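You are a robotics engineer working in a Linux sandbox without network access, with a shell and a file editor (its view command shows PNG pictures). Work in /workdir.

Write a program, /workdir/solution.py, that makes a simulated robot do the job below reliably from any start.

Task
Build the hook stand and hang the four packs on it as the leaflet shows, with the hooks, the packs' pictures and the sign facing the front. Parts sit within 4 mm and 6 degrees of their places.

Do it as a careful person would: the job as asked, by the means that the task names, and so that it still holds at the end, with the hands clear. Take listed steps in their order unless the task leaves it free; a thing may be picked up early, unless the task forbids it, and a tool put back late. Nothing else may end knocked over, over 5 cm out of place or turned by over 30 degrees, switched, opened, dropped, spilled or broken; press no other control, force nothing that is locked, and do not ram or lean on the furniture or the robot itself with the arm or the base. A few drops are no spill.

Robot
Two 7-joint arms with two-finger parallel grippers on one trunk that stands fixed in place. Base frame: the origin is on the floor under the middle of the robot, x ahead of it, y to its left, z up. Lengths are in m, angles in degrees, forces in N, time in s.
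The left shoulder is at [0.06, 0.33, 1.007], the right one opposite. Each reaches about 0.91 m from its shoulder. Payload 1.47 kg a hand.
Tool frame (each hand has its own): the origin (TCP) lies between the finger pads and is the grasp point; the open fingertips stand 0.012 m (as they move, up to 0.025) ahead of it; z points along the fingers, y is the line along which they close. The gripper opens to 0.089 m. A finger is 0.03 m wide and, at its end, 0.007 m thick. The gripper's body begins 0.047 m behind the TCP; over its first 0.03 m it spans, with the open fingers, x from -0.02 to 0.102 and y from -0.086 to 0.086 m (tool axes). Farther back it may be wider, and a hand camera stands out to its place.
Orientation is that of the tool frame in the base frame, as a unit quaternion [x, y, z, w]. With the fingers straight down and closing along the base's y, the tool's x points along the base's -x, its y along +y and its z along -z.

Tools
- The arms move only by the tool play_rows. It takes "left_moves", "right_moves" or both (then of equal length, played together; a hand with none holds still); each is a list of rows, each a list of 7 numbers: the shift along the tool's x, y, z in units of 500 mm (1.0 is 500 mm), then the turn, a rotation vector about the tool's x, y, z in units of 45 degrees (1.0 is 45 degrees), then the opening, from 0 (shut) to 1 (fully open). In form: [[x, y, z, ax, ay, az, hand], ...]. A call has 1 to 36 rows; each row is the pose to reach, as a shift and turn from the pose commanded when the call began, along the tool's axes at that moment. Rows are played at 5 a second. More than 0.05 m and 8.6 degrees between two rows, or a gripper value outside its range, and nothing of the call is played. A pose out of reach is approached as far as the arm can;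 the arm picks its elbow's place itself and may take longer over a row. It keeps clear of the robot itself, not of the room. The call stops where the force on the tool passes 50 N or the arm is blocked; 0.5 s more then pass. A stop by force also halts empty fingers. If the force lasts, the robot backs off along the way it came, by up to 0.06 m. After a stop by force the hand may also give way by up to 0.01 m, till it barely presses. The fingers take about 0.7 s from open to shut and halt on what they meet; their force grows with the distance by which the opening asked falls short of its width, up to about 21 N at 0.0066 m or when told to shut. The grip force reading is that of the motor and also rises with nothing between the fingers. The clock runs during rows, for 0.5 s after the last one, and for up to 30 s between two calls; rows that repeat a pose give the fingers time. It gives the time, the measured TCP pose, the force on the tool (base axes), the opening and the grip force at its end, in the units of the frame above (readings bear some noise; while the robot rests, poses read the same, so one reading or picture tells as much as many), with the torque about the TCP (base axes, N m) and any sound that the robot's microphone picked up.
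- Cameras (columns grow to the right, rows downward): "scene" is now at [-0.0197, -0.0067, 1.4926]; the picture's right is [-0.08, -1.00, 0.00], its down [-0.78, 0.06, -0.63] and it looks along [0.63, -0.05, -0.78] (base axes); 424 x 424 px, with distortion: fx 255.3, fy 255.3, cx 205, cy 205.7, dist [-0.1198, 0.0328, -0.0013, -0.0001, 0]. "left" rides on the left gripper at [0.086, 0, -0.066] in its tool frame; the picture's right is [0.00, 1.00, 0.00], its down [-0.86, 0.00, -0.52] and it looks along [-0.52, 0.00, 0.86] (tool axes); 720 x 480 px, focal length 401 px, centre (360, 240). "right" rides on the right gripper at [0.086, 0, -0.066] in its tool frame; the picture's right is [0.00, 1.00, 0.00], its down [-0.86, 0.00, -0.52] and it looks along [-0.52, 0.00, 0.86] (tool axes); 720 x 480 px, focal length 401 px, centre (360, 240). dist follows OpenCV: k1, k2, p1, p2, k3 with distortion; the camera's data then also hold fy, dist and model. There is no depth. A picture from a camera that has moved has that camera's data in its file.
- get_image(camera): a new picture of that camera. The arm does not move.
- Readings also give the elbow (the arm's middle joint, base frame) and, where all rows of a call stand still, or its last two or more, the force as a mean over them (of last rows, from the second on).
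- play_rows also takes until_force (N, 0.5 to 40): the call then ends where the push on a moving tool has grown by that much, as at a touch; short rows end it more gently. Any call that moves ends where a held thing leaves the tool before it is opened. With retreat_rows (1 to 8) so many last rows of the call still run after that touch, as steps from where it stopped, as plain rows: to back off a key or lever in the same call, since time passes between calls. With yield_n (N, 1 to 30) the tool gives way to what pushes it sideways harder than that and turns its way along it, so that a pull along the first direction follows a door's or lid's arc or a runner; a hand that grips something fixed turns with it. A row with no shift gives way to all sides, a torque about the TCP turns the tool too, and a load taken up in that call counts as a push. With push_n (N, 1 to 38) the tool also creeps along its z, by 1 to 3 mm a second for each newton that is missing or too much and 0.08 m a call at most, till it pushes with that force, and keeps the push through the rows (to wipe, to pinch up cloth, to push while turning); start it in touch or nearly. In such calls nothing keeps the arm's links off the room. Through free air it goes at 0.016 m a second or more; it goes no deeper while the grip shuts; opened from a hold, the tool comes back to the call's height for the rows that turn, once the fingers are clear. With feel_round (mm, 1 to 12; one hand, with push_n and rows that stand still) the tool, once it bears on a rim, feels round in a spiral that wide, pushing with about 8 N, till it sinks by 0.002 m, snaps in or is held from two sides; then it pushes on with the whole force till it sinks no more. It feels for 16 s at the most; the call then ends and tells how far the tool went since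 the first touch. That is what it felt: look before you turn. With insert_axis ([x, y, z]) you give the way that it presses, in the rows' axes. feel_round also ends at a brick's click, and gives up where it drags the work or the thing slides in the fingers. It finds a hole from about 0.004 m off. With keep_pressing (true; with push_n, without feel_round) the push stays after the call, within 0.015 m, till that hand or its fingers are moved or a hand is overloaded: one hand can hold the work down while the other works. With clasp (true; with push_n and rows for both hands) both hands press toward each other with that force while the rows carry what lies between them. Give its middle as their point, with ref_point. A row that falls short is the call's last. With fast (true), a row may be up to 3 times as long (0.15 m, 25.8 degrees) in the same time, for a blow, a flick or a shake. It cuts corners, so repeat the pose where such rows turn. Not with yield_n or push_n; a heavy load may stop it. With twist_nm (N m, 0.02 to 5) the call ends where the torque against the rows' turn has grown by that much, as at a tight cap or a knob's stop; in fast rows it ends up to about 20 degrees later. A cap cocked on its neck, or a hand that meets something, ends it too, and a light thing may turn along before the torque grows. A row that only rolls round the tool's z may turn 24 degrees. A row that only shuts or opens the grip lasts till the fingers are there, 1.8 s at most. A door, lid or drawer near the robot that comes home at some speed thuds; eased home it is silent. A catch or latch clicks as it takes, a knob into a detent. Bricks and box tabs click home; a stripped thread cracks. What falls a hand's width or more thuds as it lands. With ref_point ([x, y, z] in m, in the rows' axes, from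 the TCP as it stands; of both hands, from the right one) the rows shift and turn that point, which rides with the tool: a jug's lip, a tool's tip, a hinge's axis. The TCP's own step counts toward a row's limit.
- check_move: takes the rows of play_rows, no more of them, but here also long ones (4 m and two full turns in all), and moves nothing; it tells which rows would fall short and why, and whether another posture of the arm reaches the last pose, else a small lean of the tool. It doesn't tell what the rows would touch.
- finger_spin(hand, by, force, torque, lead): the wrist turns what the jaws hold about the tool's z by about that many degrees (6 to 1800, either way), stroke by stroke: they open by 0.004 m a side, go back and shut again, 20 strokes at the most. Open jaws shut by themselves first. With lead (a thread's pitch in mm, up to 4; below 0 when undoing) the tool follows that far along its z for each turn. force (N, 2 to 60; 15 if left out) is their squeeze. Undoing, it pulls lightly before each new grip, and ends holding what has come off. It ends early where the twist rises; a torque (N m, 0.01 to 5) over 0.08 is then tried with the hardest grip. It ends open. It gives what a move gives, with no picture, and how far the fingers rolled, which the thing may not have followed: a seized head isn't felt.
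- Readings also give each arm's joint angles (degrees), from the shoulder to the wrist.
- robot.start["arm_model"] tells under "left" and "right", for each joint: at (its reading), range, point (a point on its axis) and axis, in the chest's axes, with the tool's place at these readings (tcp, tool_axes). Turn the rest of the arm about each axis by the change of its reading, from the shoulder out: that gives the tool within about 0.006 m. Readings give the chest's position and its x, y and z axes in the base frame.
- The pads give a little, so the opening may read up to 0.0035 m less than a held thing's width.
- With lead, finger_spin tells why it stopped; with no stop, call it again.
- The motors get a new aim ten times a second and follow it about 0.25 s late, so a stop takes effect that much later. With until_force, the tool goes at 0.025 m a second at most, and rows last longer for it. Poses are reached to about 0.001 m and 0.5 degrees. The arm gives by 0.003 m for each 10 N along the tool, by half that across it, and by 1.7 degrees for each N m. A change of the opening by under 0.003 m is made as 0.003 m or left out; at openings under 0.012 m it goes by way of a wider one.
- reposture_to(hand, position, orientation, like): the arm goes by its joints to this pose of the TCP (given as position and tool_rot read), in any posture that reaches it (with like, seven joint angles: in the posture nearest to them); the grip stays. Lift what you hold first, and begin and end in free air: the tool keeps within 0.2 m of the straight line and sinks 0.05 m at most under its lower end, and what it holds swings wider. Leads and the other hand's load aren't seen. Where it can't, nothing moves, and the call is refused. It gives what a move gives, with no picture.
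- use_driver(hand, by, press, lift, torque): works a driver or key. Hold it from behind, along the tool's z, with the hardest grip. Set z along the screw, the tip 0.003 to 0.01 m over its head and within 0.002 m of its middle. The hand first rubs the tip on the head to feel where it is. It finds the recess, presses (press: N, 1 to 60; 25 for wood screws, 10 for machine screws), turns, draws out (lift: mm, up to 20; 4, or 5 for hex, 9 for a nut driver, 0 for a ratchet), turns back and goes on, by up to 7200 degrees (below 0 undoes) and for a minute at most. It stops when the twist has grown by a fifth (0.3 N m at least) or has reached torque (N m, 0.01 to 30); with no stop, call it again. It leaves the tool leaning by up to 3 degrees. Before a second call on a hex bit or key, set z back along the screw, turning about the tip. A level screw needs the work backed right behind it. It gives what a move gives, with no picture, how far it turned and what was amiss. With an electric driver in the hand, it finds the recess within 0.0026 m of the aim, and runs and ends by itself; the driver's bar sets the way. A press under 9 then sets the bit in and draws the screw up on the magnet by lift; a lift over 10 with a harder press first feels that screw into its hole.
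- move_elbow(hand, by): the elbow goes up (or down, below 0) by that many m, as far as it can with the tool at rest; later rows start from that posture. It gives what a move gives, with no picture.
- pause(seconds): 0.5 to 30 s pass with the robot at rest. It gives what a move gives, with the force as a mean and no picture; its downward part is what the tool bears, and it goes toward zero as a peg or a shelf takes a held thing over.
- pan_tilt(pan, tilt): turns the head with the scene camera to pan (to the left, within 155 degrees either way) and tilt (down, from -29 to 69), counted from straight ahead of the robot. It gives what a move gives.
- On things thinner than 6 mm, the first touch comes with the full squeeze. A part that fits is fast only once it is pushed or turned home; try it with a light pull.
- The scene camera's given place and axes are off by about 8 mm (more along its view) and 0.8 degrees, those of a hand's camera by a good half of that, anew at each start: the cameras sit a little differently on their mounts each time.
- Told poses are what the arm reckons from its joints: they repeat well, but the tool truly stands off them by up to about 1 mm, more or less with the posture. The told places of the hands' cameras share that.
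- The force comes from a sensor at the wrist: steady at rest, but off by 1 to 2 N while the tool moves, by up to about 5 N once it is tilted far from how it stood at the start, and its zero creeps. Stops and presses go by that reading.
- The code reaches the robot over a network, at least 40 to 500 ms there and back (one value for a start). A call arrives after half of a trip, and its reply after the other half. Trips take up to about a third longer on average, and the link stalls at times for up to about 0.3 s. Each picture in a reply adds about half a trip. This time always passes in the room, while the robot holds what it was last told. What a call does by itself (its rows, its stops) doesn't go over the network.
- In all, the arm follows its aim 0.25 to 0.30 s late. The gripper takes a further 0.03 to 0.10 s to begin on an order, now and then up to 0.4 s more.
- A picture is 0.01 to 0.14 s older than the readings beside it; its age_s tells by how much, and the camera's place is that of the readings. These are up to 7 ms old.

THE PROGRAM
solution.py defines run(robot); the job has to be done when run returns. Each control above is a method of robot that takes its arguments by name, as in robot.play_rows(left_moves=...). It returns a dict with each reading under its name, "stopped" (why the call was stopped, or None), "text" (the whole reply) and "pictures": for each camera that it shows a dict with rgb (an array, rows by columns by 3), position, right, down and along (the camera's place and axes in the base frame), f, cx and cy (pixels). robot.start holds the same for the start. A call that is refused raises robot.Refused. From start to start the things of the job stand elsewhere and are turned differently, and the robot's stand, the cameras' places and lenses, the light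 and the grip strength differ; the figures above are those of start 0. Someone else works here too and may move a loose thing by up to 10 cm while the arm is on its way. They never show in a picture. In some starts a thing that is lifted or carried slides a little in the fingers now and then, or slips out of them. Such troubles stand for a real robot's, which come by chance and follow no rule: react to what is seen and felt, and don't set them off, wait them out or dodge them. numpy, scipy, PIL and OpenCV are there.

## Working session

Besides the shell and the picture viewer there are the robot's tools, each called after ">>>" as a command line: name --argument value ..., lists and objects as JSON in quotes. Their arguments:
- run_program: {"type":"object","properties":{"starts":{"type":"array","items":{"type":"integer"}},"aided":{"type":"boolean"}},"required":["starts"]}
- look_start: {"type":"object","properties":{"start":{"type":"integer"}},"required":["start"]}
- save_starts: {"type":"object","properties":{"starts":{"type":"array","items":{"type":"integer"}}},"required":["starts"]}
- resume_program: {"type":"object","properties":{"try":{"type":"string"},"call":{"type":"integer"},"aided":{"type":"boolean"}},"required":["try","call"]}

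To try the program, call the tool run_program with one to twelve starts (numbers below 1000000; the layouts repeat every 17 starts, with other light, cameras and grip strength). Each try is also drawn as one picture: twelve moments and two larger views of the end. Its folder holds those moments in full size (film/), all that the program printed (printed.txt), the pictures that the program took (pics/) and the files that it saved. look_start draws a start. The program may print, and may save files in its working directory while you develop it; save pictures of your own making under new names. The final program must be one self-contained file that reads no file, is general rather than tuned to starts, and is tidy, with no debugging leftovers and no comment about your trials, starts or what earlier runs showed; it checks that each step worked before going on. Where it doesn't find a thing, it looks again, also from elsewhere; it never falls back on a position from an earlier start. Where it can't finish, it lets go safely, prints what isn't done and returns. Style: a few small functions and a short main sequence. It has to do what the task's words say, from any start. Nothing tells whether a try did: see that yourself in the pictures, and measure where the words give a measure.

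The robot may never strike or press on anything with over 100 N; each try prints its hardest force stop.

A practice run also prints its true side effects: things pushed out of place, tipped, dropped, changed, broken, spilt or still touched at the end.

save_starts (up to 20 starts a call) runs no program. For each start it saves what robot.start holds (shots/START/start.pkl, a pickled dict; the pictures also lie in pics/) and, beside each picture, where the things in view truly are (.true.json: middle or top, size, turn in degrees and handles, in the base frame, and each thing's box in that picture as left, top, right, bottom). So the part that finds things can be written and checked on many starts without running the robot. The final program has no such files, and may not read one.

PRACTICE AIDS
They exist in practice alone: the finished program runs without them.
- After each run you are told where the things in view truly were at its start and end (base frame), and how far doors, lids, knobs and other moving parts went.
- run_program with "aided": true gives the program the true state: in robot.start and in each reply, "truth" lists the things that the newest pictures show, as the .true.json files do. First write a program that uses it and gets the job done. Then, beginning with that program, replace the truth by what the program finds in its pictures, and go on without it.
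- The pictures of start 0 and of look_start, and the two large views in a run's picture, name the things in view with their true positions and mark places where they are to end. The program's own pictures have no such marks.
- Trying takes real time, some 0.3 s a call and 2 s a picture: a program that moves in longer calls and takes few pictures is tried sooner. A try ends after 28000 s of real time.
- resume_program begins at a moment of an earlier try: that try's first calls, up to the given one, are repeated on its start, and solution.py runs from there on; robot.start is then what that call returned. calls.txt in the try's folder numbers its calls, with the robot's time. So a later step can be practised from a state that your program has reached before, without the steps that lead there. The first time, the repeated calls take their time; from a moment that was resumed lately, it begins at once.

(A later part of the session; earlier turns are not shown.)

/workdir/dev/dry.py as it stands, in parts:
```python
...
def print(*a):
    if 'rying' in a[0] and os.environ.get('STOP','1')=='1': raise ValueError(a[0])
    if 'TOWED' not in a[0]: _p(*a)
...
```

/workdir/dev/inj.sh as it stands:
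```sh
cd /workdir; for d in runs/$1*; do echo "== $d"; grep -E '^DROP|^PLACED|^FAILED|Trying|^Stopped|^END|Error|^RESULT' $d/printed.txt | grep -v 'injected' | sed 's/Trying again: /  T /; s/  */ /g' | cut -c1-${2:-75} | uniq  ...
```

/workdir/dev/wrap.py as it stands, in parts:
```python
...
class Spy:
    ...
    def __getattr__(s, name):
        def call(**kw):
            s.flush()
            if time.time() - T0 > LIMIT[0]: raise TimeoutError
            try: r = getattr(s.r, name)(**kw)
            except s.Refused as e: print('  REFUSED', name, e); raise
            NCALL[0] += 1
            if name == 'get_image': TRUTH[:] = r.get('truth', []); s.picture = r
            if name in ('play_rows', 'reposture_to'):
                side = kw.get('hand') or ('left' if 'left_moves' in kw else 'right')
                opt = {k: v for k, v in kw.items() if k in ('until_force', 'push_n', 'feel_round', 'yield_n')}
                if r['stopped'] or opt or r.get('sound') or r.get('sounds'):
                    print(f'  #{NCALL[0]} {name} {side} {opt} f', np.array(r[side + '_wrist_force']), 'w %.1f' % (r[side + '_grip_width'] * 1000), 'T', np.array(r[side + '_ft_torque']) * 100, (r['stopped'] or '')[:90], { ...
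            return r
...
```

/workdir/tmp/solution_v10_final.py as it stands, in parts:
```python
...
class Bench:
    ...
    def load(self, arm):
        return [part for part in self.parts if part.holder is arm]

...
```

>>> run_program --starts '[2,4,7,10,12,14]' --aided true

```text
start 2: the program ran to its end; ended at 753 s after 379 calls; force stops 0; side effects: none; picture: runs/040_start2/film.png
truly, at the start (base frame, m): stand base middle [0.665, 0.017, 0.765], turned -106.0 degrees; stand post middle [0.748, 0.406, 0.853], turned -66.0 degrees; stand post middle [0.785, 0.324, 0.853], turned -66.0 degrees; cross bar middle [0.523, -0.024, 0.753], turned 91.0 degrees; display hook middle [0.641, 0.387, 0.78], turned -66.0 degrees; display hook middle [0.661, 0.344, 0.78], turned -66.0 degrees; display hook middle [0.68, 0.3, 0.78], turned -66.0 degrees; display hook middle [0.7, 0.256, 0.78], turned -66.0 degrees; hair tie pack middle [0.493, -0.312, 0.788], turned -42.0 degrees; dental floss pack middle [0.776, -0.227, 0.788], turned -76.0 degrees; plaster pack middle [0.543, -0.207, 0.788], turned -134.0 degrees; lip balm pack middle [0.622, -0.29, 0.788], turned -68.0 degrees; offer sign middle [0.446, 0.047, 0.769], turned 80.0 degrees; parts board middle [0.712, 0.34, 0.765], turned -66.0 degrees
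truly, at the end (base frame, m): stand base middle [0.585, 0.012, 0.765], turned -107.0 degrees; stand post middle [0.653, 0.133, 0.849], turned -107.0 degrees; stand post middle [0.865, 0.397, 0.766], turned -48.0 degrees; cross bar middle [0.6, -0.452, 0.753], turned 30.0 degrees; display hook middle [0.641, 0.387, 0.78], turned -66.0 degrees; hair tie pack middle [0.493, -0.312, 0.788], turned -42.0 degrees; dental floss pack middle [0.776, -0.227, 0.788], turned -76.0 degrees; plaster pack middle [0.629, -0.244, 0.752], turned -86.0 degrees; lip balm pack middle [0.622, -0.29, 0.788], turned -68.0 degrees; offer sign middle [0.446, 0.047, 0.769], turned 80.0 degrees

start 4: the program ran to its end; ended at 2760 s after 1276 calls; force stops 0; side effects: none; picture: runs/040_start4/film.png
truly, at the start (base frame, m): stand base middle [0.754, -0.1, 0.765], turned 105.0 degrees; stand post middle [0.572, 0.316, 0.853], turned -90.0 degrees; stand post middle [0.573, 0.226, 0.853], turned -90.0 degrees; cross bar middle [0.544, -0.12, 0.753], turned -78.0 degrees; display hook middle [0.467, 0.342, 0.78], turned -90.0 degrees; display hook middle [0.467, 0.294, 0.78], turned -90.0 degrees; display hook middle [0.467, 0.246, 0.78], turned -90.0 degrees; display hook middle [0.468, 0.198, 0.78], turned -90.0 degrees; hair tie pack middle [0.594, -0.38, 0.788], turned 106.0 degrees; dental floss pack middle [0.613, -0.27, 0.788], turned -97.0 degrees; plaster pack middle [0.543, -0.332, 0.788], turned -69.0 degrees; lip balm pack middle [0.736, -0.363, 0.788], turned -69.0 degrees; offer sign middle [0.379, -0.015, 0.769], turned -94.0 degrees; parts board middle [0.513, 0.27, 0.765], turned -90.0 degrees
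truly, at the end (base frame, m): stand base middle [0.512, -0.051, 0.765], turned 81.0 degrees; stand post middle [0.463, -0.18, 0.849], turned -99.0 degrees; stand post middle [0.504, 0.087, 0.849], turned -99.0 degrees; cross bar middle [0.484, -0.047, 0.921], turned -99.0 degrees; display hook middle [0.529, 0.046, 0.919], turned 81.0 degrees; display hook middle [0.519, -0.02, 0.919], turned 81.0 degrees; display hook middle [0.499, -0.15, 0.919], turned 81.0 degrees; hair tie pack middle [0.506, -0.15, 0.875], turned 81.0 degrees; dental floss pack middle [0.613, -0.27, 0.788], turned -97.0 degrees; plaster pack middle [0.525, -0.021, 0.875], turned 81.0 degrees; lip balm pack middle [0.536, 0.045, 0.875], turned 82.0 degrees; offer sign middle [0.485, -0.046, 0.959], turned 81.0 degrees

start 7: the program ran to its end; ended at 1747 s after 997 calls; force stops 0; side effects: none; picture: runs/040_start7/film.png
truly, at the start (base frame, m): stand base middle [0.673, -0.027, 0.765], turned -145.0 degrees; stand post middle [0.649, 0.326, 0.853], turned -117.0 degrees; stand post middle [0.607, 0.246, 0.853], turned -117.0 degrees; cross bar middle [0.46, -0.124, 0.753], turned -96.0 degrees; display hook middle [0.568, 0.398, 0.78], turned -117.0 degrees; display hook middle [0.546, 0.355, 0.78], turned -117.0 degrees; display hook middle [0.524, 0.313, 0.78], turned -117.0 degrees; display hook middle [0.501, 0.27, 0.78], turned -117.0 degrees; hair tie pack middle [0.531, -0.413, 0.788], turned -143.0 degrees; dental floss pack middle [0.626, -0.219, 0.788], turned -63.0 degrees; plaster pack middle [0.449, -0.35, 0.788], turned -136.0 degrees; lip balm pack middle [0.716, -0.309, 0.788], turned -93.0 degrees; offer sign middle [0.387, -0.09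, 0.769], turned -82.0 degrees; parts board middle [0.575, 0.313, 0.765], turned -117.0 degrees
truly, at the end (base frame, m): stand base middle [0.518, 0.019, 0.765], turned -107.0 degrees; stand post middle [0.585, 0.139, 0.849], turned -107.0 degrees; stand post middle [0.506, -0.119, 0.849], turned -107.0 degrees; cross bar middle [0.544, 0.011, 0.921], turned -107.0 degrees; display hook middle [0.487, -0.074, 0.919], turned -107.0 degrees; display hook middle [0.506, -0.011, 0.919], turned -107.0 degrees; display hook middle [0.525, 0.051, 0.919], turned -107.0 degrees; display hook middle [0.545, 0.115, 0.919], turned -107.0 degrees; hair tie pack middle [0.54, 0.116, 0.874], turned -108.0 degrees; dental floss pack middle [0.518, 0.053, 0.874], turned -107.0 degrees; plaster pack middle [0.499, -0.009, 0.874], turned -107.0 degrees; lip balm pack middle [0.48, -0.072, 0.874], turned -107.0 degrees; offer sign middle [0.544, 0.01, 0.959], turned -107.0 degrees

start 10: the program ran to its end; ended at 1248 s after 692 calls; force stops 0; side effects: none; picture: runs/040_start10/film.png
truly, at the start (base frame, m): stand base middle [0.684, -0.01, 0.765], turned 126.0 degrees; stand post middle [0.672, 0.454, 0.853], turned -61.0 degrees; stand post middle [0.716, 0.376, 0.853], turned -61.0 degrees; cross bar middle [0.475, 0.053, 0.753], turned -93.0 degrees; display hook middle [0.567, 0.427, 0.78], turned -61.0 degrees; display hook middle [0.591, 0.385, 0.78], turned -61.0 degrees; display hook middle [0.614, 0.343, 0.78], turned -61.0 degrees; display hook middle [0.638, 0.301, 0.78], turned -61.0 degrees; hair tie pack middle [0.399, -0.205, 0.788], turned -49.0 degrees; dental floss pack middle [0.708, -0.246, 0.788], turned -95.0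 degrees; plaster pack middle [0.514, -0.214, 0.788], turned -86.0 degrees; lip balm pack middle [0.672, -0.313, 0.788], turned -94.0 degrees; offer sign middle [0.421, 0.078, 0.769], turned -93.0 degrees
truly, at the end (base frame, m): stand base middle [0.576, 0.041, 0.765], turned 87.0 degrees; stand post middle [0.54, -0.092, 0.849], turned -93.0 degrees; stand post middle [0.552, 0.177, 0.849], turned 177.0 degrees; cross bar middle [0.464, 0.138, 0.75], turned -93.0 degrees; display hook middle [0.567, 0.426, 0.78], turned -61.0 degrees; display hook middle [0.591, 0.385, 0.78], turned -61.0 degrees; display hook middle [0.614, 0.343, 0.78], turned -61.0 degrees; display hook middle [0.637, 0.301, 0.78], turned -61.0 degrees; hair tie pack middle [0.399, -0.205, 0.788], turned -49.0 degrees; dental floss pack middle [0.708, -0.246, 0.788], turned -95.0 degrees; plaster pack middle [0.514, -0.214, 0.788], turned -86.0 degrees; lip balm pack middle [0.672, -0.313, 0.788], turned -94.0 degrees; offer sign middle [0.421, 0.078, 0.769], turned -93.0 degrees

start 12: the program ran to its end; ended at 2116 s after 1095 calls; force stops 0; side effects: hk hook0 on the floor; picture: runs/040_start12/film.png
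truly, at the start (base frame, m): stand base middle [0.695, -0.008, 0.765], turned -175.0 degrees; stand post middle [0.691, 0.401, 0.853], turned -62.0 degrees; stand post middle [0.733, 0.322, 0.853], turned -62.0 degrees; cross bar middle [0.441, 0.002, 0.753], turned -90.0 degrees; display hook middle [0.585, 0.375, 0.78], turned -62.0 degrees; display hook middle [0.608, 0.333, 0.78], turned -62.0 degrees; display hook middle [0.63, 0.291, 0.78], turned -62.0 degrees; display hook middle [0.653, 0.248, 0.78], turned -62.0 degrees; hair tie pack middle [0.504, -0.272, 0.788], turned -102.0 degrees; dental floss pack middle [0.572, -0.163, 0.788], turned -82.0 degrees; plaster pack middle [0.66, -0.295, 0.788], turned -118.0 degrees; lip balm pack middle [0.799, -0.328, 0.788], turned 38.0 degrees; offer sign middle [0.487, 0.039, 0.769], turned 86.0 degrees
truly, at the end (base frame, m): stand base middle [0.572, 0.021, 0.765], turned -110.0 degrees; stand post middle [0.646, 0.138, 0.849], turned -110.0 degrees; stand post middle [0.555, -0.116, 0.849], turned -110.0 degrees; cross bar middle [0.6, 0.011, 0.921], turned -110.0 degrees; display hook middle [0.561, -0.009, 0.919], turned -110.0 degrees; display hook middle [0.582, 0.051, 0.919], turned -110.0 degrees; display hook middle [0.605, 0.115, 0.919], turned -110.0 degrees; hair tie pack middle [0.599, 0.116, 0.875], turned -110.0 degrees; dental floss pack middle [0.576, 0.053, 0.875], turned -110.0 degrees; plaster pack middle [0.555, -0.007, 0.875], turned -110.0 degrees; lip balm pack middle [0.799, -0.328, 0.788], turned 38.0 degrees; offer sign middle [0.599, 0.011, 0.959], turned -110.0 degrees

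start 14: the program ran to its end; ended at 1923 s after 1056 calls; force stops 0; side effects: none; picture: runs/040_start14/film.png
truly, at the start (base frame, m): stand base middle [0.688, 0.024, 0.765], turned -32.0 degrees; stand post middle [0.652, 0.407, 0.853], turned -58.0 degrees; stand post middle [0.699, 0.33, 0.853], turned -58.0 degrees; cross bar middle [0.46, -0.028, 0.753], turned -88.0 degrees; display hook middle [0.548, 0.375, 0.78], turned -58.0 degrees; display hook middle [0.573, 0.334, 0.78], turned -58.0 degrees; display hook middle [0.598, 0.293, 0.78], turned -58.0 degrees; display hook middle [0.623, 0.252, 0.78], turned -58.0 degrees; hair tie pack middle [0.421, -0.334, 0.788], turned -54.0 degrees; dental floss pack middle [0.578, -0.234, 0.788], turned -124.0 degrees; plaster pack middle [0.551, -0.311, 0.788], turned -87.0 degrees; lip balm pack middle [0.685, -0.283, 0.788], turned -88.0 degrees; offer sign middle [0.399, 0.167, 0.769], turned 85.0 degrees; parts board middle [0.624, 0.337, 0.765], turned -58.0 degrees
truly, at the end (base frame, m): stand base middle [0.62, 0.059, 0.765], turned -26.0 degrees; stand post middle [0.512, 0.146, 0.849], turned -26.0 degrees; stand post middle [0.754, 0.026, 0.849], turned -26.0 degrees; cross bar middle [0.633, 0.086, 0.921], turned -26.0 degrees; display hook middle [0.649, 0.044, 0.919], turned -26.0 degrees; display hook middle [0.591, 0.073, 0.919], turned -26.0 degrees; display hook middle [0.53, 0.103, 0.919], turned -26.0 degrees; hair tie pack middle [0.528, 0.097, 0.875], turned -27.0 degrees; dental floss pack middle [0.588, 0.067, 0.875], turned -26.0 degrees; plaster pack middle [0.647, 0.038, 0.875], turned -27.0 degrees; lip balm pack middle [0.685, -0.283, 0.788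], turned -88.0 degrees; offer sign middle [0.634, 0.086, 0.959], turned -26.0 degrees
```

```bash
cd /workdir && sh dev/inj.sh 040 70 | grep -v 'PLACED \(red\|green\|yellow\|purple\|sign\)'
```

```text
== runs/040_start10
DROP cross bar 0.29 [493.7 151.9 839.6]
DROP post 1 0.36 [677.1 308.7 948.2]
PLACED post 1
PLACED post 2
2  T no grasp takes the cross bar toward its place.
T the left arm was stopped (left hand): the held thing left the tool;
11  T no grasp takes the cross bar toward its place.
FAILED cross bar the cross bar could not be put in its place
Stopped: the cross bar could not be put in its place. Not done: cross 
RESULT BAD post 1,0,0/0/0 post 0,0,0/0/0 bar 92,86,-171/0/90 hook 361,
END calls 690 real 1125 cpu 287
== runs/040_start12
DROP cross bar 0.76 [ 557.4 476.8 1005.6]
PLACED post 2
DROP post 1 0.00 [732.8 321.2 905.2]
PLACED post 1
PLACED cross bar
DROP hook 1 0.08 [649.9 248.6 865. ]
T the fingers did not get hold of the hook 1.
PLACED hook 1
DROP hook 2 0.18 [618.2 293.3 931.1]
PLACED hook 2
DROP hook 3 0.87 [ 537.1 -14.3 1056.1]
PLACED hook 3
DROP hook 4 0.75 [ 559.8 -4.9 1044.1]
FAILED hook 4 the hook 4 is not to be seen
RESULT BAD post 0,0,0/0/0 post 0,0,0/0/0 bar 0,0,0/0/2 hook -1,0,-1/0/
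END calls 1093 real 1776 cpu 381
== runs/040_start14
DROP cross bar 0.76 [539.7 -99.3 890. ]
PLACED post 2
DROP post 1 0.00 [699.7 330.1 903.5]
PLACED post 1
PLACED cross bar
DROP hook 1 0.08 [621.6 254.8 868.7]
PLACED hook 1
DROP hook 2 0.18 [592.1 271.4 894.8]
PLACED hook 2
DROP hook 3 0.87 [ 625.1 41.5 1062.4]
PLACED hook 3
DROP hook 4 0.75 [688.7 107.5 985.5]
FAILED hook 4 the hook 4 is not to be seen
RESULT BAD post 0,0,0/0/0 post 0,0,0/0/0 bar 0,0,0/0/0 hook -1,0,-1/0/
END calls 1054 real 1747 cpu 450
== runs/040_start2
DROP cross bar 0.38 [ 565.3 -137.1 897.9]
PLACED post 2
DROP post 1 0.12 [779.4 324.4 932.7]
FAILED post 1 the post 1 is not to be seen
Stopped: the post 1 is not to be seen. Not done: post 1, cross bar, ho
RESULT BAD post -1,0,0/0/0 post -271,0,0/0/0 bar 439,120,-168/-43/0 ho
END calls 377 real 687 cpu 177
== runs/040_start4
DROP cross bar 0.29 [ 529.3 -182.5 904.2]
DROP post 1 0.36 [559.4 208.6 948.1]
PLACED post 1
PLACED post 2
PLACED cross bar
DROP hook 4 0.29 [513.7 272.6 902.3]
PLACED hook 4
DROP hook 3 0.48 [501.3 210.2 984.1]
PLACED hook 3
DROP hook 2 0.63 [ 514. 28. 1063.8]
13  T no grasp takes the hook 2 toward its place.
FAILED hook 2 the hook 2 could not be put in its place
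DROP hook 1 0.59 [ 484.7 7.4 1060.1]
PLACED hook 1
RESULT BAD post 0,-1,0/0/1 post 0,-1,0/0/0 bar 0,-2,0/0/1 hook -1,-2,-
END calls 1274 real 2377 cpu 670
== runs/040_start7
DROP cross bar 0.38 [ 479.5 -169.8 799.5]
PLACED post 2
DROP post 1 0.12 [ 578.1 267. 1046.7]
PLACED post 1
PLACED cross bar
DROP hook 1 0.88 [ 529.7 110.7 1037.6]
PLACED hook 1
DROP hook 2 0.57 [ 530.6 161.9 1009.8]
PLACED hook 2
DROP hook 3 0.34 [549.2 275.3 962.4]
T no grasp takes the hook 3 toward its place.
PLACED hook 3
DROP hook 4 0.75 [ 511.8 -3.2 1041. ]
PLACED hook 4
RESULT OK post 1,-1,0/0/1 post 0,-1,0/0/1 bar 0,-3,0/0/2 hook -1,-2,-1
END calls 994 real 1487 cpu 280
```

```bash
cd /workdir && sed -n '/PLACED post 2/,$p' runs/040_start10/printed.txt | sed '/LOCATE base/,/located/d' | grep 'located\|PLAN\|Trying\|until_force\|reposture' | sed 's/play_rows //; s/until_force/uf/; s/  */ /g' | cut -c1-140 | head -42; for s in 4 14; do python3 - <<E
import pickle,glob
S=set()
for f in glob.glob('runs/040_start$s/v*.pkl'):
    n=int(f.split('/v')[-1][:-4])
    if n>900:
        for t in pickle.load(open(f,'rb'))['truth']:
            if 'hook' in t['name'] and t['centre'][2]<.9: S.add((tuple(t['centre']),t['tilt'],t['yaw']))
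print($s,list(S)[:12])
E
done; grep 'best post 1' runs/040_start2/printed.txt | grep '\[ *8[3-9]' | sed 's/  */ /g' | cut -c1-130 | head
```

```text
Trying again: no grasp takes the cross bar toward its place.
 #297 left {'uf': 4} f [ 0.1 -0.2 0.4] w 0.0 T [3. 2. 1.] 
 #298 left {'uf': 6} f [-0.5 1.1 2.5] w 0.0 T [ 4. -6. 2.] 
 #334 located, moved [-45.7 -0. 8.3][ 0.2 -0.7 0.1] err [0.8 0.1 0.2] yaw -0.2 tilt 89.2/90
Trying again: no grasp takes the cross bar toward its place.
 #336 reposture_to left {} f [-1.4 -0.6 5.4] w 0.0 T [ 16. -33. 0.] stopped (left hand): the held thing left the tool; the commanded pose is
Trying again: the left arm was stopped (left hand): the held thing left the tool; the commanded pose is now the measured one.
 #352 located, moved [ 0.1 0.1 -0. ][ 0.4 0. -0.1] err [ 0.8 -0. 0.2] yaw -0.2 tilt 89.6/90
Trying again: no grasp takes the cross bar toward its place.
 #356 left {'uf': 4} f [ 0.1 -0.7 -0.1] w 0.0 T [10. 2. -1.] 
 #357 left {'uf': 6} f [ 0.1 -0.1 -0.1] w 0.0 T [1. 2. 0.] 
 #378 located, moved [-29. 0. 7.9][-0.5 -0.1 0.1] err [-0.6 -0. 0.5] yaw -0.3 tilt 89.1/90
Trying again: no grasp takes the cross bar toward its place.
 #383 left {'uf': 4} f [-0.3 -0.3 0. ] w 0.0 T [ 5. -4. 0.] 
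 #384 left {'uf': 6} f [-0.4 -0.1 -0.2] w 0.0 T [ 3. -4. -1.] 
 #419 located, moved [-28.8 -0.4 6.4][ 0.1 -0. 0. ] err [-0.1 -0.1 0.2] yaw -0.3 tilt 89.2/90
Trying again: no grasp takes the cross bar toward its place.
 #424 left {'uf': 4} f [-0.3 -0.3 -0.2] w 0.0 T [ 5. -4. -1.] 
 #425 left {'uf': 6} f [ 0.1 -0.3 -0.2] w 0.0 T [ 5. 2. -1.] 
 #446 located, moved [-29.2 0.4 7.3][ 0.5 0.1 -0. ] err [-0.6 -0.1 0.5] yaw -0.2 tilt 89.7/90
Trying again: no grasp takes the cross bar toward its place.
 #451 left {'uf': 4} f [-0.5 0. -0.5] w 0.0 T [ 1. -7. 0.] 
 #452 left {'uf': 6} f [-0.4 0. -0.9] w 0.0 T [ 1. -5. 0.] 
 #487 located, moved [-29.8 -0.4 6.1][-0.5 -0.1 0. ] err [-0. -0. 0.2] yaw -0.3 tilt 89.2/90
Trying again: no grasp takes the cross bar toward its place.
 #492 left {'uf': 4} f [ 0. 0.1 -0.4] w 0.0 T [-1. 1. -1.] 
 #493 left {'uf': 6} f [-0.4 0. -0.4] w 0.0 T [ 2. -5. -1.] 
 #527 located, moved [-29.1 -0. 6.4][0.1 0. 0. ] err [ 0. -0. 0.2] yaw -0.3 tilt 89.3/90
Trying again: no grasp takes the cross bar toward its place.
 #532 left {'uf': 4} f [-0.2 -0.3 -0.3] w 0.0 T [ 5. -2. 0.] 
 #533 left {'uf': 6} f [-0.1 0.1 -0.4] w 0.0 T [ 0. 0. -1.] 
 #554 located, moved [-29.4 0.3 6.9][ 0.3 0.1 -0. ] err [-0.6 -0. 0.5] yaw -0.3 tilt 89.6/90
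Trying again: no grasp takes the cross bar toward its place.
 #559 left {'uf': 4} f [-0.4 -0.3 -0.8] w 0.0 T [ 5. -4. 0.] 
 #560 left {'uf': 6} f [-0.7 -0.3 -0.8] w 0.0 T [ 5. -8. 0.] 
 #581 located, moved [-29.1 0.1 6.7][0.2 0. 0. ] err [-0.6 -0.1 0.5] yaw -0.3 tilt 89.9/90
Trying again: no grasp takes the cross bar toward its place.
 #586 left {'uf': 4} f [-0.4 -0.1 -0.7] w 0.0 T [ 2. -4. 0.] 
 #587 left {'uf': 6} f [-0.4 0.2 -0.7] w 0.0 T [-3. -4. 0.] 
 #621 located, moved [-29.7 -0.5 7.2][-0.7 -0.1 0. ] err [-0. -0. 0.2] yaw -0.3 tilt 89.2/90
Trying again: no grasp takes the cross bar toward its place.
 #626 left {'uf': 4} f [-0.4 0.6 -0.3] w 0.0 T [-8. -4. 1.] 
4 [((0.55, 0.516, 0.749), 7, 83.0), ((0.524, 0.461, 0.746), 90, 0.0), ((0.556, 0.485, 0.794), 29, 86.0), ((0.483, 0.129, 0.749), 90, 32.0), ((0.467, 0.196, 0.78), 3, -90.0), ((0.573, 0.11, 0.751), 160, -45.0), ((0.525, 0.43, 0.747), 90, -5.0)]
14 [((0.924, 0.076, 0.749), 90, 155.0)]
 v198 best post 1 1 0.77 [855.1 386.6 773.7] err [ -9.9 -10.4 7.7] yaw 0.2 tilt 91.1/102 cpu 72
 v204 best post 1 2 0.00 [855.1 386.6 773.7] err [ -9.9 -10.4 7.7] yaw 0.2 tilt 91.1/102 cpu 72
 v207 best post 1 2 0.37 [863.5 395.7 767.7] err [-1.5 -1.3 1.7] yaw 2.9 tilt 92.2/102 cpu 79
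 v210 best post 1 2 0.41 [864.8 393.8 761.7] err [-0.2 -3.2 -4.3] yaw 1.3 tilt 94.9/102 cpu 79
 v210 best post 1 2 0.51 [864.1 393.4 758. ] err [-0.9 -3.6 -8. ] yaw 1.6 tilt 96.6/102 cpu 79
 v210 best post 1 2 0.53 [864.2 393.3 757.4] err [-0.8 -3.7 -8.6] yaw 1.6 tilt 96.3/102 cpu 80
 v228 best post 1 1 0.65 [ 847.2 -325. 751.8] err [ 194.2 -458. -97.2] yaw 43.4 tilt 90.0/0 cpu 105
 v253 best post 1 2 0.03 [ 845.3 -324.6 752.1] err [ 192.3 -457.6 -96.9] yaw 44.1 tilt 89.9/0 cpu 105
 v302 best post 1 1 0.59 [ 736.6 -632.4 750.8] err [ 83.6 -765.4 -98.2] yaw -44.0 tilt 89.6/0 cpu 140
```

```bash
cd /workdir && ls && ls src dev && wc -l src/*.py && cat src/6*.py
```

```text
dev
pics
runs
shots
solution.py
src
start0
tmp
dev:
crop.py
dims.py
dry.py
dry.sh
dryfall.py
dryfall.sh
dryswing.py
exp1.py
exp1b.py
exp2.py
found.py
held.py
hist.py
inj.sh
inject.py
layouts.py
lib0.py
lib1.py
measure.py
mk.sh
mont.py
off.py
ortho.py
ov.py
packs.py
res.sh
rf.py
seg.sh
slides.py
st.py
sub.py
sv.py
t_col.py
t_feas.py
t_survey.py
tl.sh
tr.sh
why.py
wrap.py
x.sh

src:
1_shapes.py
2_vision.py
3_arm.py
4_bench.py
5_survey.py
6_skills.py
7_stand.py
  324 src/1_shapes.py
  310 src/2_vision.py
  158 src/3_arm.py
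  215 src/4_bench.py
  213 src/5_survey.py
  329 src/6_skills.py
  195 src/7_stand.py
 1744 total


# ---------------------------------------------------------------- taking and putting

class Seat:
    """Where a part goes. where() gives the pose in which to let go of it, from its supports as last seen.

    out: the way till it is free of them. raised: how much higher it travels along that way.
    press: how far to push it down beyond. engaged: how near it has to be before it is let go. All these in mm.
    sag: how it settles then. leeway: how shallow or slanted a grasp will do.
    """

    def __init__(self, where, out, supports=(), hover=25, raised=0, press=2, engaged=4, sag=np.eye(4), cost=0,
                 leeway=np.inf):
        self.where, self.supports, self.sag, self.cost, self.leeway = where, supports, sag, cost, leeway
        self.axis, self.raised, self.pressed = np.array(out) / norm(out), shift(z=raised * MM), shift(z=-press * MM)
        self.depth, self.hover, self.engaged = norm(out) * MM, (norm(out) + hover) * MM, engaged * MM

    def at(self, out):
        return self.raised @ self.where() @ shift(*self.axis * out)

    def admits(self, grasp):
        tool = self.at(0) @ grasp.tool
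        return grasp.cost + 3 * lean(tool) < self.leeway and hand_fits([tool], grasp.width - 0.004)

    def holds(self, part, within):
        return not part.holder and np.less(part.misfit(self.where() @ self.sag), (within, 2000 * within)).all()


def on_table(where, cost=0):
    return Seat(lambda: where, (0, 0, 15), press=1.5, cost=cost)


def has_hold(arm, grasp):
    return -0.002 < arm.width - grasp.width < 0.003


def reach_for(bench, arm, part, grasp):
    """Shuts the fingers on the part, after a look at whether it is still there."""
    arm.grip(grasp.width + SPARE)
    bench.travel(arm, part.world @ grasp.entry @ shift(z=-STAND_OFF))
    if not refit(part, [arm.look(bench.parts)]):
        raise Trouble(f'the {part.name} is not where it was')
    if part.shape is HOOK and part.support:
        part.pose = part.pose @ inv(SAG)  # Gripped as it leans, it would bind on its rail.
    arm.slide(part.world @ grasp.entry @ shift(z=0.01 - STAND_OFF))
    if arm.slide(part.world @ grasp.entry, until_force=5):
        arm.grip(grasp.width - part.shape.squeeze)
    if not has_hold(arm, grasp):
        arm.grip(grasp.width + SPARE)
        arm.back_off()
        raise Trouble(f'the fingers did not get hold of the {part.name}')


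def take(bench, arm, part, grasp):
    reach_for(bench, arm, part, grasp)
    if part.holder:
        let_go(part.holder, part)
    before, support, gripped = part.world, part.support, arm.aim
    lift, off = part.freed @ inv(before), inv(arm.tool) @ before @ grasp.entry
    part.pose = shift(off[0, 3], 0, off[2, 3]) @ turn('y', np.degrees(rotvec(off)[1])) @ inv(grasp.tool)
    part.holder, part.grasp, part.support = arm, grasp, None
    arm.slide(lift @ gripped, until_force=10)
    check_hold(part)
    if support and part.shape is HOOK and arm.weigh() > 1.3:
        arm.slide(gripped, until_force=6)
        let_go(arm, part)
        part.settle(before, support)
        raise Trouble(f'the {part.name} sticks on its rail')


def check_hold(part):
    if not has_hold(part.holder, part.grasp):
        raise Trouble(f'the {part.name} has slipped out of the fingers')


def confirm(bench, view):
    """Objects if the picture should show the stand plainly and does not, unless closer looks have just found it."""
    hits = [hit for part in bench.stand() for hit in edge_hits(part, view)]
    if not bench.just_located and len(hits) > 80 and np.mean(hits) < 0.4:
        raise Trouble('the stand is not where it was')


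def side_view(bench, part, seat):
    """A picture of the held part and the stand by the other hand's camera, in a list; empty if there is none."""
    arm, closing = bench.other(part.holder), part.holder.tool[:3, 1]
    view = None if arm.is_at(arm.rest) else arm.look(bench.parts)
    for distance in (0.34, 0.42, 0.5):
        view = view or bench.inspect(arm, apply(seat.at(seat.depth), part.shape.middle), distance,
                                     lambda sight: abs(sight @ closing) > 0.5)
    return [aligned(view, bench.stand())] if view else []


def watch(bench, part, seat, pushed=False):
    """Sees where the seat is and how the part sits in the fingers, where a push may also have shifted it."""
    own = [part.holder.look(bench.parts)]
    check_hold(part)
    for support in seat.supports:
        refit(support, own)
    side = side_view(bench, part, seat) if part.shape.is_long and seat.supports else []
    for view in own + side if seat.supports and not pushed else ():
        confirm(bench, view)
    return track(part, side + own * (part.shape is POST) or own, [DOWN] + [seat.where()[:3, :3] @ seat.axis] * pushed)


def let_go(arm, part):
    part.settle(part.world)
    arm.grip(arm.width + 0.011)
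    arm.back_off()


def insert(bench, part, seat, twin):
    """Lines the part up by sight and eases it home; where it catches, it is drawn back and tried a little aside."""
    def tool(where, aside=(0, 0)):
        return where @ shift(*aside) @ twin @ inv(part.pose)

    arm = part.holder
    for aside in 0.8 * MM * np.array([(0, 0), (0, 0), (0, 1), (0, -1), (1, 0), (-1, 0)]):
        for out in (0.004, 0.002):
            if not watch(bench, part, seat):
                raise Trouble(f'the {part.name} has slid too far in the fingers')
            arm.slide(tool(seat.at(seat.depth + out), aside), until_force=8)
        home = tool(seat.at(0), aside)
        play({arm: between(arm.aim, home, 0.003) + between(home, tool(seat.pressed @ seat.where(), aside), 0.003)},
             until_force=5)
        watch(bench, part, seat, pushed=True)
        if part.misfit(seat.where())[0] < seat.engaged:
            return
        arm.slide(tool(seat.at(seat.depth + 0.01)), until_force=10)
    raise Trouble(f'the {part.name} does not go home')


def carry(bench, part, plan):
    """Takes the part, unless it is held already, puts it on the plan's seat and sees where it came to rest."""
    _, arm, grasp, seat, twin = plan
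    if not part.holder:
        for post in (post for post in bench.posts if post in seat.supports):
            refit(post, list(islice(bench.look_about(arm, apply(post.world, np.array([0, 0, 0.19])), 0.17), 2)))
        take(bench, arm, part, grasp)
    bench.travel(arm, seat.at(seat.hover) @ twin @ inv(part.pose))
    if seat.supports:
        try:
            insert(bench, part, seat, twin)
        except Trouble:
            if has_hold(arm, grasp):
                arm.slide(seat.at(seat.hover) @ twin @ inv(part.pose), until_force=10)
            raise
    else:
        if not part.shape.is_long:
            watch(bench, part, seat)
        arm.slide(seat.pressed @ seat.where() @ twin @ inv(part.pose), step=0.003, until_force=4)
        check_hold(part)
    let_go(arm, part)
    part.settle(seat.where() @ seat.sag @ twin, bench.base if seat.supports else None)
    views = [arm.look(bench.parts)]
    if (part.shape is HOOK and not seat.supports) or not refit(part, views):
        locate(bench, part)
    elif part.shape is HOOK:
        check_perch(bench, part, views)


def free_places(bench, part, rest, keep_out):
    """Poses in which the part can rest clear of all else on the table, and how clear."""
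    points = np.vstack([bench.skins(part, bench.leaflet), *keep_out])[:, :2]
    taken = cKDTree(np.unique(np.round(points / 0.008), axis=0) * 0.008)
    middle = bench.leaflet.pose[:2, 3] - apply(rest, part.shape.middle)[:2]
    places = np.array([shift(*middle + spot) @ turn('z', yaw) @ rest for yaw in range(0, 360, 30)
                       for spot in product(np.arange(-0.58, -0.19, 0.025), np.arange(-0.64, 0.65, 0.04))])
    skin = part.shape.skin[::1 + len(part.shape.skin) // 100]
    skins = skin @ places[:, :3, :3].transpose(0, 2, 1) + places[:, None, :3, 3]
    clear = taken.query(skins[..., :2])[0].min(1) * bench.on_table(skins).all(1)
    return places[clear > 0.04], clear[clear > 0.04]


def onward_costs(bench, part, seat, grasps):
    """By rest, arm and grasp: the cost of getting the part to its seat, setting it down on the way where need be."""
    def direct(arm, grasp):
        ways = [ends @ twin @ grasp.tool for twin in part.shape.twins if seat.admits(grasp)]
        return min((arm.strain(way[1]) for way in ways if can_work(arm, way, grasp.width - 0.004, points)),
                   default=np.inf)

    points, ends = bench.skins(part), np.array([seat.at(seat.hover), seat.at(0)])
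    held = np.array([[direct(arm, grasp) for grasp in grasps] for arm in bench.arms])
    usable = np.array([[grasp.cost + lean(rest @ grasp.tool) if hand_fits([rest @ grasp.tool], grasp.width) else np.inf
                        for grasp in grasps] for rest in part.shape.stops])
    for _ in part.shape.rests:
        lying = (usable + held.min(0)).min(1, keepdims=True)
        held = np.minimum(held, 1 + (usable + lying).min(0))
    return usable[:, None] + held


def relay(bench, part, seat, keep_out=()):
    """A plan to set the part down on the table, so turned that it is easiest to take on to its seat."""
    grasps = [grasp for grasp in part.shape.grasps if grasp.is_square]
    stops = zip(part.shape.stops, onward_costs(bench, part, seat, grasps))
    best = np.inf, None
    for rest, onward in sorted(stops, key=lambda stop: stop[1].min()):
        places, clear = free_places(bench, part, rest, keep_out)
        if 2 * onward.min() < best[0] and len(places):
            handiest = np.argwhere(onward < onward.min() + 1.5)
            costs = np.min([onward[a, g] + bench.arms[a].strain(places @ grasps[g].tool) for a, g in handiest], 0)
            costs += onward.min() + norm(places[:, :3, 3] - part.middle, axis=1) + 8 * np.maximum(0.09 - clear, 0)
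            plan = bench.plan(part, [on_table(places[k], costs[k] - costs.min()) for k in np.argsort(costs)[:500]])
            if plan and plan.cost + costs.min() < best[0]:
                best = plan.cost + costs.min(), plan
    if not best[1]:
        raise NoGrasp(f'no grasp takes the {part.name} toward its place')
    return best[1]


def meeting(bench, part):
    """A plan to hold the part out in the air, and the grasp by which the other hand can take it there."""
    options = []
    for height, yaw, tilt in product((0.95, 1.05), range(0, 360, 45), (0, 45, -45)):
        where = shift(0.45, 0, height) @ turn('z', yaw) @ turn('x', tilt)
        if plan := bench.plan(part, [on_table(where)]):
            taker = bench.other(plan.arm)
            points = np.vstack([bench.skins(part), halo(plan.arm, plan.arm.solve(where @ plan.grasp.tool))])
            options += [(plan.cost + lean(grasp.tool) + taker.strain(where @ grasp.tool), plan, taker, grasp, points)
                        for grasp in part.shape.grasps if not grasp.cost]
    for _, plan, taker, grasp, points in sorted(options, key=itemgetter(0)):
        tool = plan.seat.where() @ grasp.tool
        if can_work(taker, [shift(z=0.05) @ tool, tool], grasp.width, points):
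            return plan, grasp
    raise NoGrasp(f'the hands find no way to pass the {part.name} between them')


def hand_over(bench, part):
    """Lifts a part however it lies, and passes it to the other hand for a proper grasp."""
    plan, grasp = meeting(bench, part)
    if not part.holder:
        take(bench, plan.arm, part, plan.grasp)
    bench.travel(plan.arm, plan.seat.where() @ inv(part.pose))
    take(bench, bench.other(plan.arm), part, grasp)


def sweeps(bench, part):
    """Gains and level shifts that take the part through free space toward the arms or away from other things."""
    skin, points = apply(part.world, part.shape.skin[::1 + len(part.shape.skin) // 200]), bench.skins(part)
    flat, lengths = (1, 1, 0.15), np.arange(0, 0.16, 0.005)
    taken = cKDTree(points[points[:, 2] > skin[:, 2].min() + 0.004] * flat)
    for course in range(0, 360, 20):
        moves = np.outer(lengths, turn('z', course)[:3, 0])
        clear = taken.query((skin + moves[:, None]) * flat)[0].min(1) * bench.on_table(part.middle + moves, 0.06)
        is_free = np.minimum.accumulate(clear > np.minimum(0.008, 0.15 * lengths - 0.003))
        reach = np.min([norm(part.middle + moves - arm.points[0], axis=1) for arm in bench.arms], 0)
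        ease = 2 * np.minimum(clear, 0.05) - np.maximum(reach, 0.55)
        yield from ((ease[k] - ease[0], moves[k]) for k in (6, 12, 20, 30) if is_free[k] and ease[k] > ease[0] + 0.005)


def strokes(bench, part):
    """Arms and tool poses by which shut fingers would push the part along one of its sweeps, the best first."""
    skin, tips = apply(part.world, part.shape.skin), hand_boxes(0)[[0, 4]]
    tools = [aimed(apply(part.world, part.shape.balance), yaw, pitch) @ turn('z', roll)
             for yaw, pitch, roll in product(range(0, 360, 30), (0, 20, 35, 50, 65), range(0, 360, 90))]
    tools = np.array([shift(z=max(skin[:, 2].min() - TABLE, 0) + 0.003 - gap(tips, tool)) @ tool for tool in tools])
    for _, move in best_first(sweeps(bench, part)):
        strains = np.array([arm.strain(tools) + arm.strain(shift(*move) @ tools) for arm in bench.arms])
        for a, k in zip(*np.unravel_index(strains.argsort(None)[:(strains < HOPELESS).sum()], strains.shape)):
            backs = (shift(*-back * move / norm(move)) @ tools[k] for back in np.arange(0.02, 0.2, 0.01))
            start = next((tool for tool in backs if gap(hand_boxes(SPARE), tool, skin) > TIGHT), None)
            if start is not None and hand_fits([start], 0, skin):
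                yield bench.arms[a], [start, *between(start, shift(*move) @ start, 0.02)]


def rake(bench, part):
    """Pushes a thing that no grasp gets at toward open ground."""
    points = bench.skins(part)
    for arm, way in strokes(bench, part):
        if all(can_work(arm, way[::step], 0, points) for step in (-1, 1)):
            arm.grip(0)
            bench.travel(arm, way[0] @ shift(z=-STAND_OFF))
            if arm.slide(way[0], until_force=4):
                arm.slide(way[-1], step=0.005, until_force=6)
                part.pose = shift(*(arm.tool - way[0])[:2, 3]) @ part.pose
            arm.back_off()
            bench.park(arm)
            return


def recover(bench, part):
    """Takes stock after a trouble: the part may have been dropped, and it or the base may have been moved."""
    arm = part.holder
    if arm and not has_hold(arm, part.grasp):
        part.settle(part.world)
        arm.back_off()
    elif arm:
        bench.park(bench.other(arm))
        bench.park(arm)
    for thing in dict.fromkeys((part.support or bench.base, part)):
        if not thing.holder:
            locate(bench, thing)


def persist(bench, part, attempt):
    """Repeats attempt(count) till it tells of success."""
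    last = None
    for count in range(14):
        try:
            if isinstance(last, NoGrasp) and not (part.holder or part.support):
                rake(bench, part)
            if last:
                recover(bench, part)
            bench.just_located = bool(last)
            if attempt(count):
                return
            last = None
        except Trouble as trouble:
            print(f'Trying again: {trouble}.')
            last = trouble
    raise Trouble(f'the {part.name} could not be put in its place')


def place(bench, part, seat):
    """Gets the part to its seat; the more often it is seen there, the more of a misfit is put down to the cameras."""
    limits = chain((3, 3.5, 4, 5), repeat(6))

    def attempt(count):
        if not part.holder and part.misfit(seat.at(0))[0] < 0.035:
            part.settle(part.world, bench.base)
            if seat.holds(part, next(limits) * MM):
                return True
        if part is bench.sign and part.world[2, 2] < 0.5:
            hand_over(bench, part)
        direct = not (part.holder and count % 3 == 2) and bench.plan(part, [seat])
        carry(bench, part, direct or relay(bench, part, seat))
        return False

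    persist(bench, part, attempt)
```

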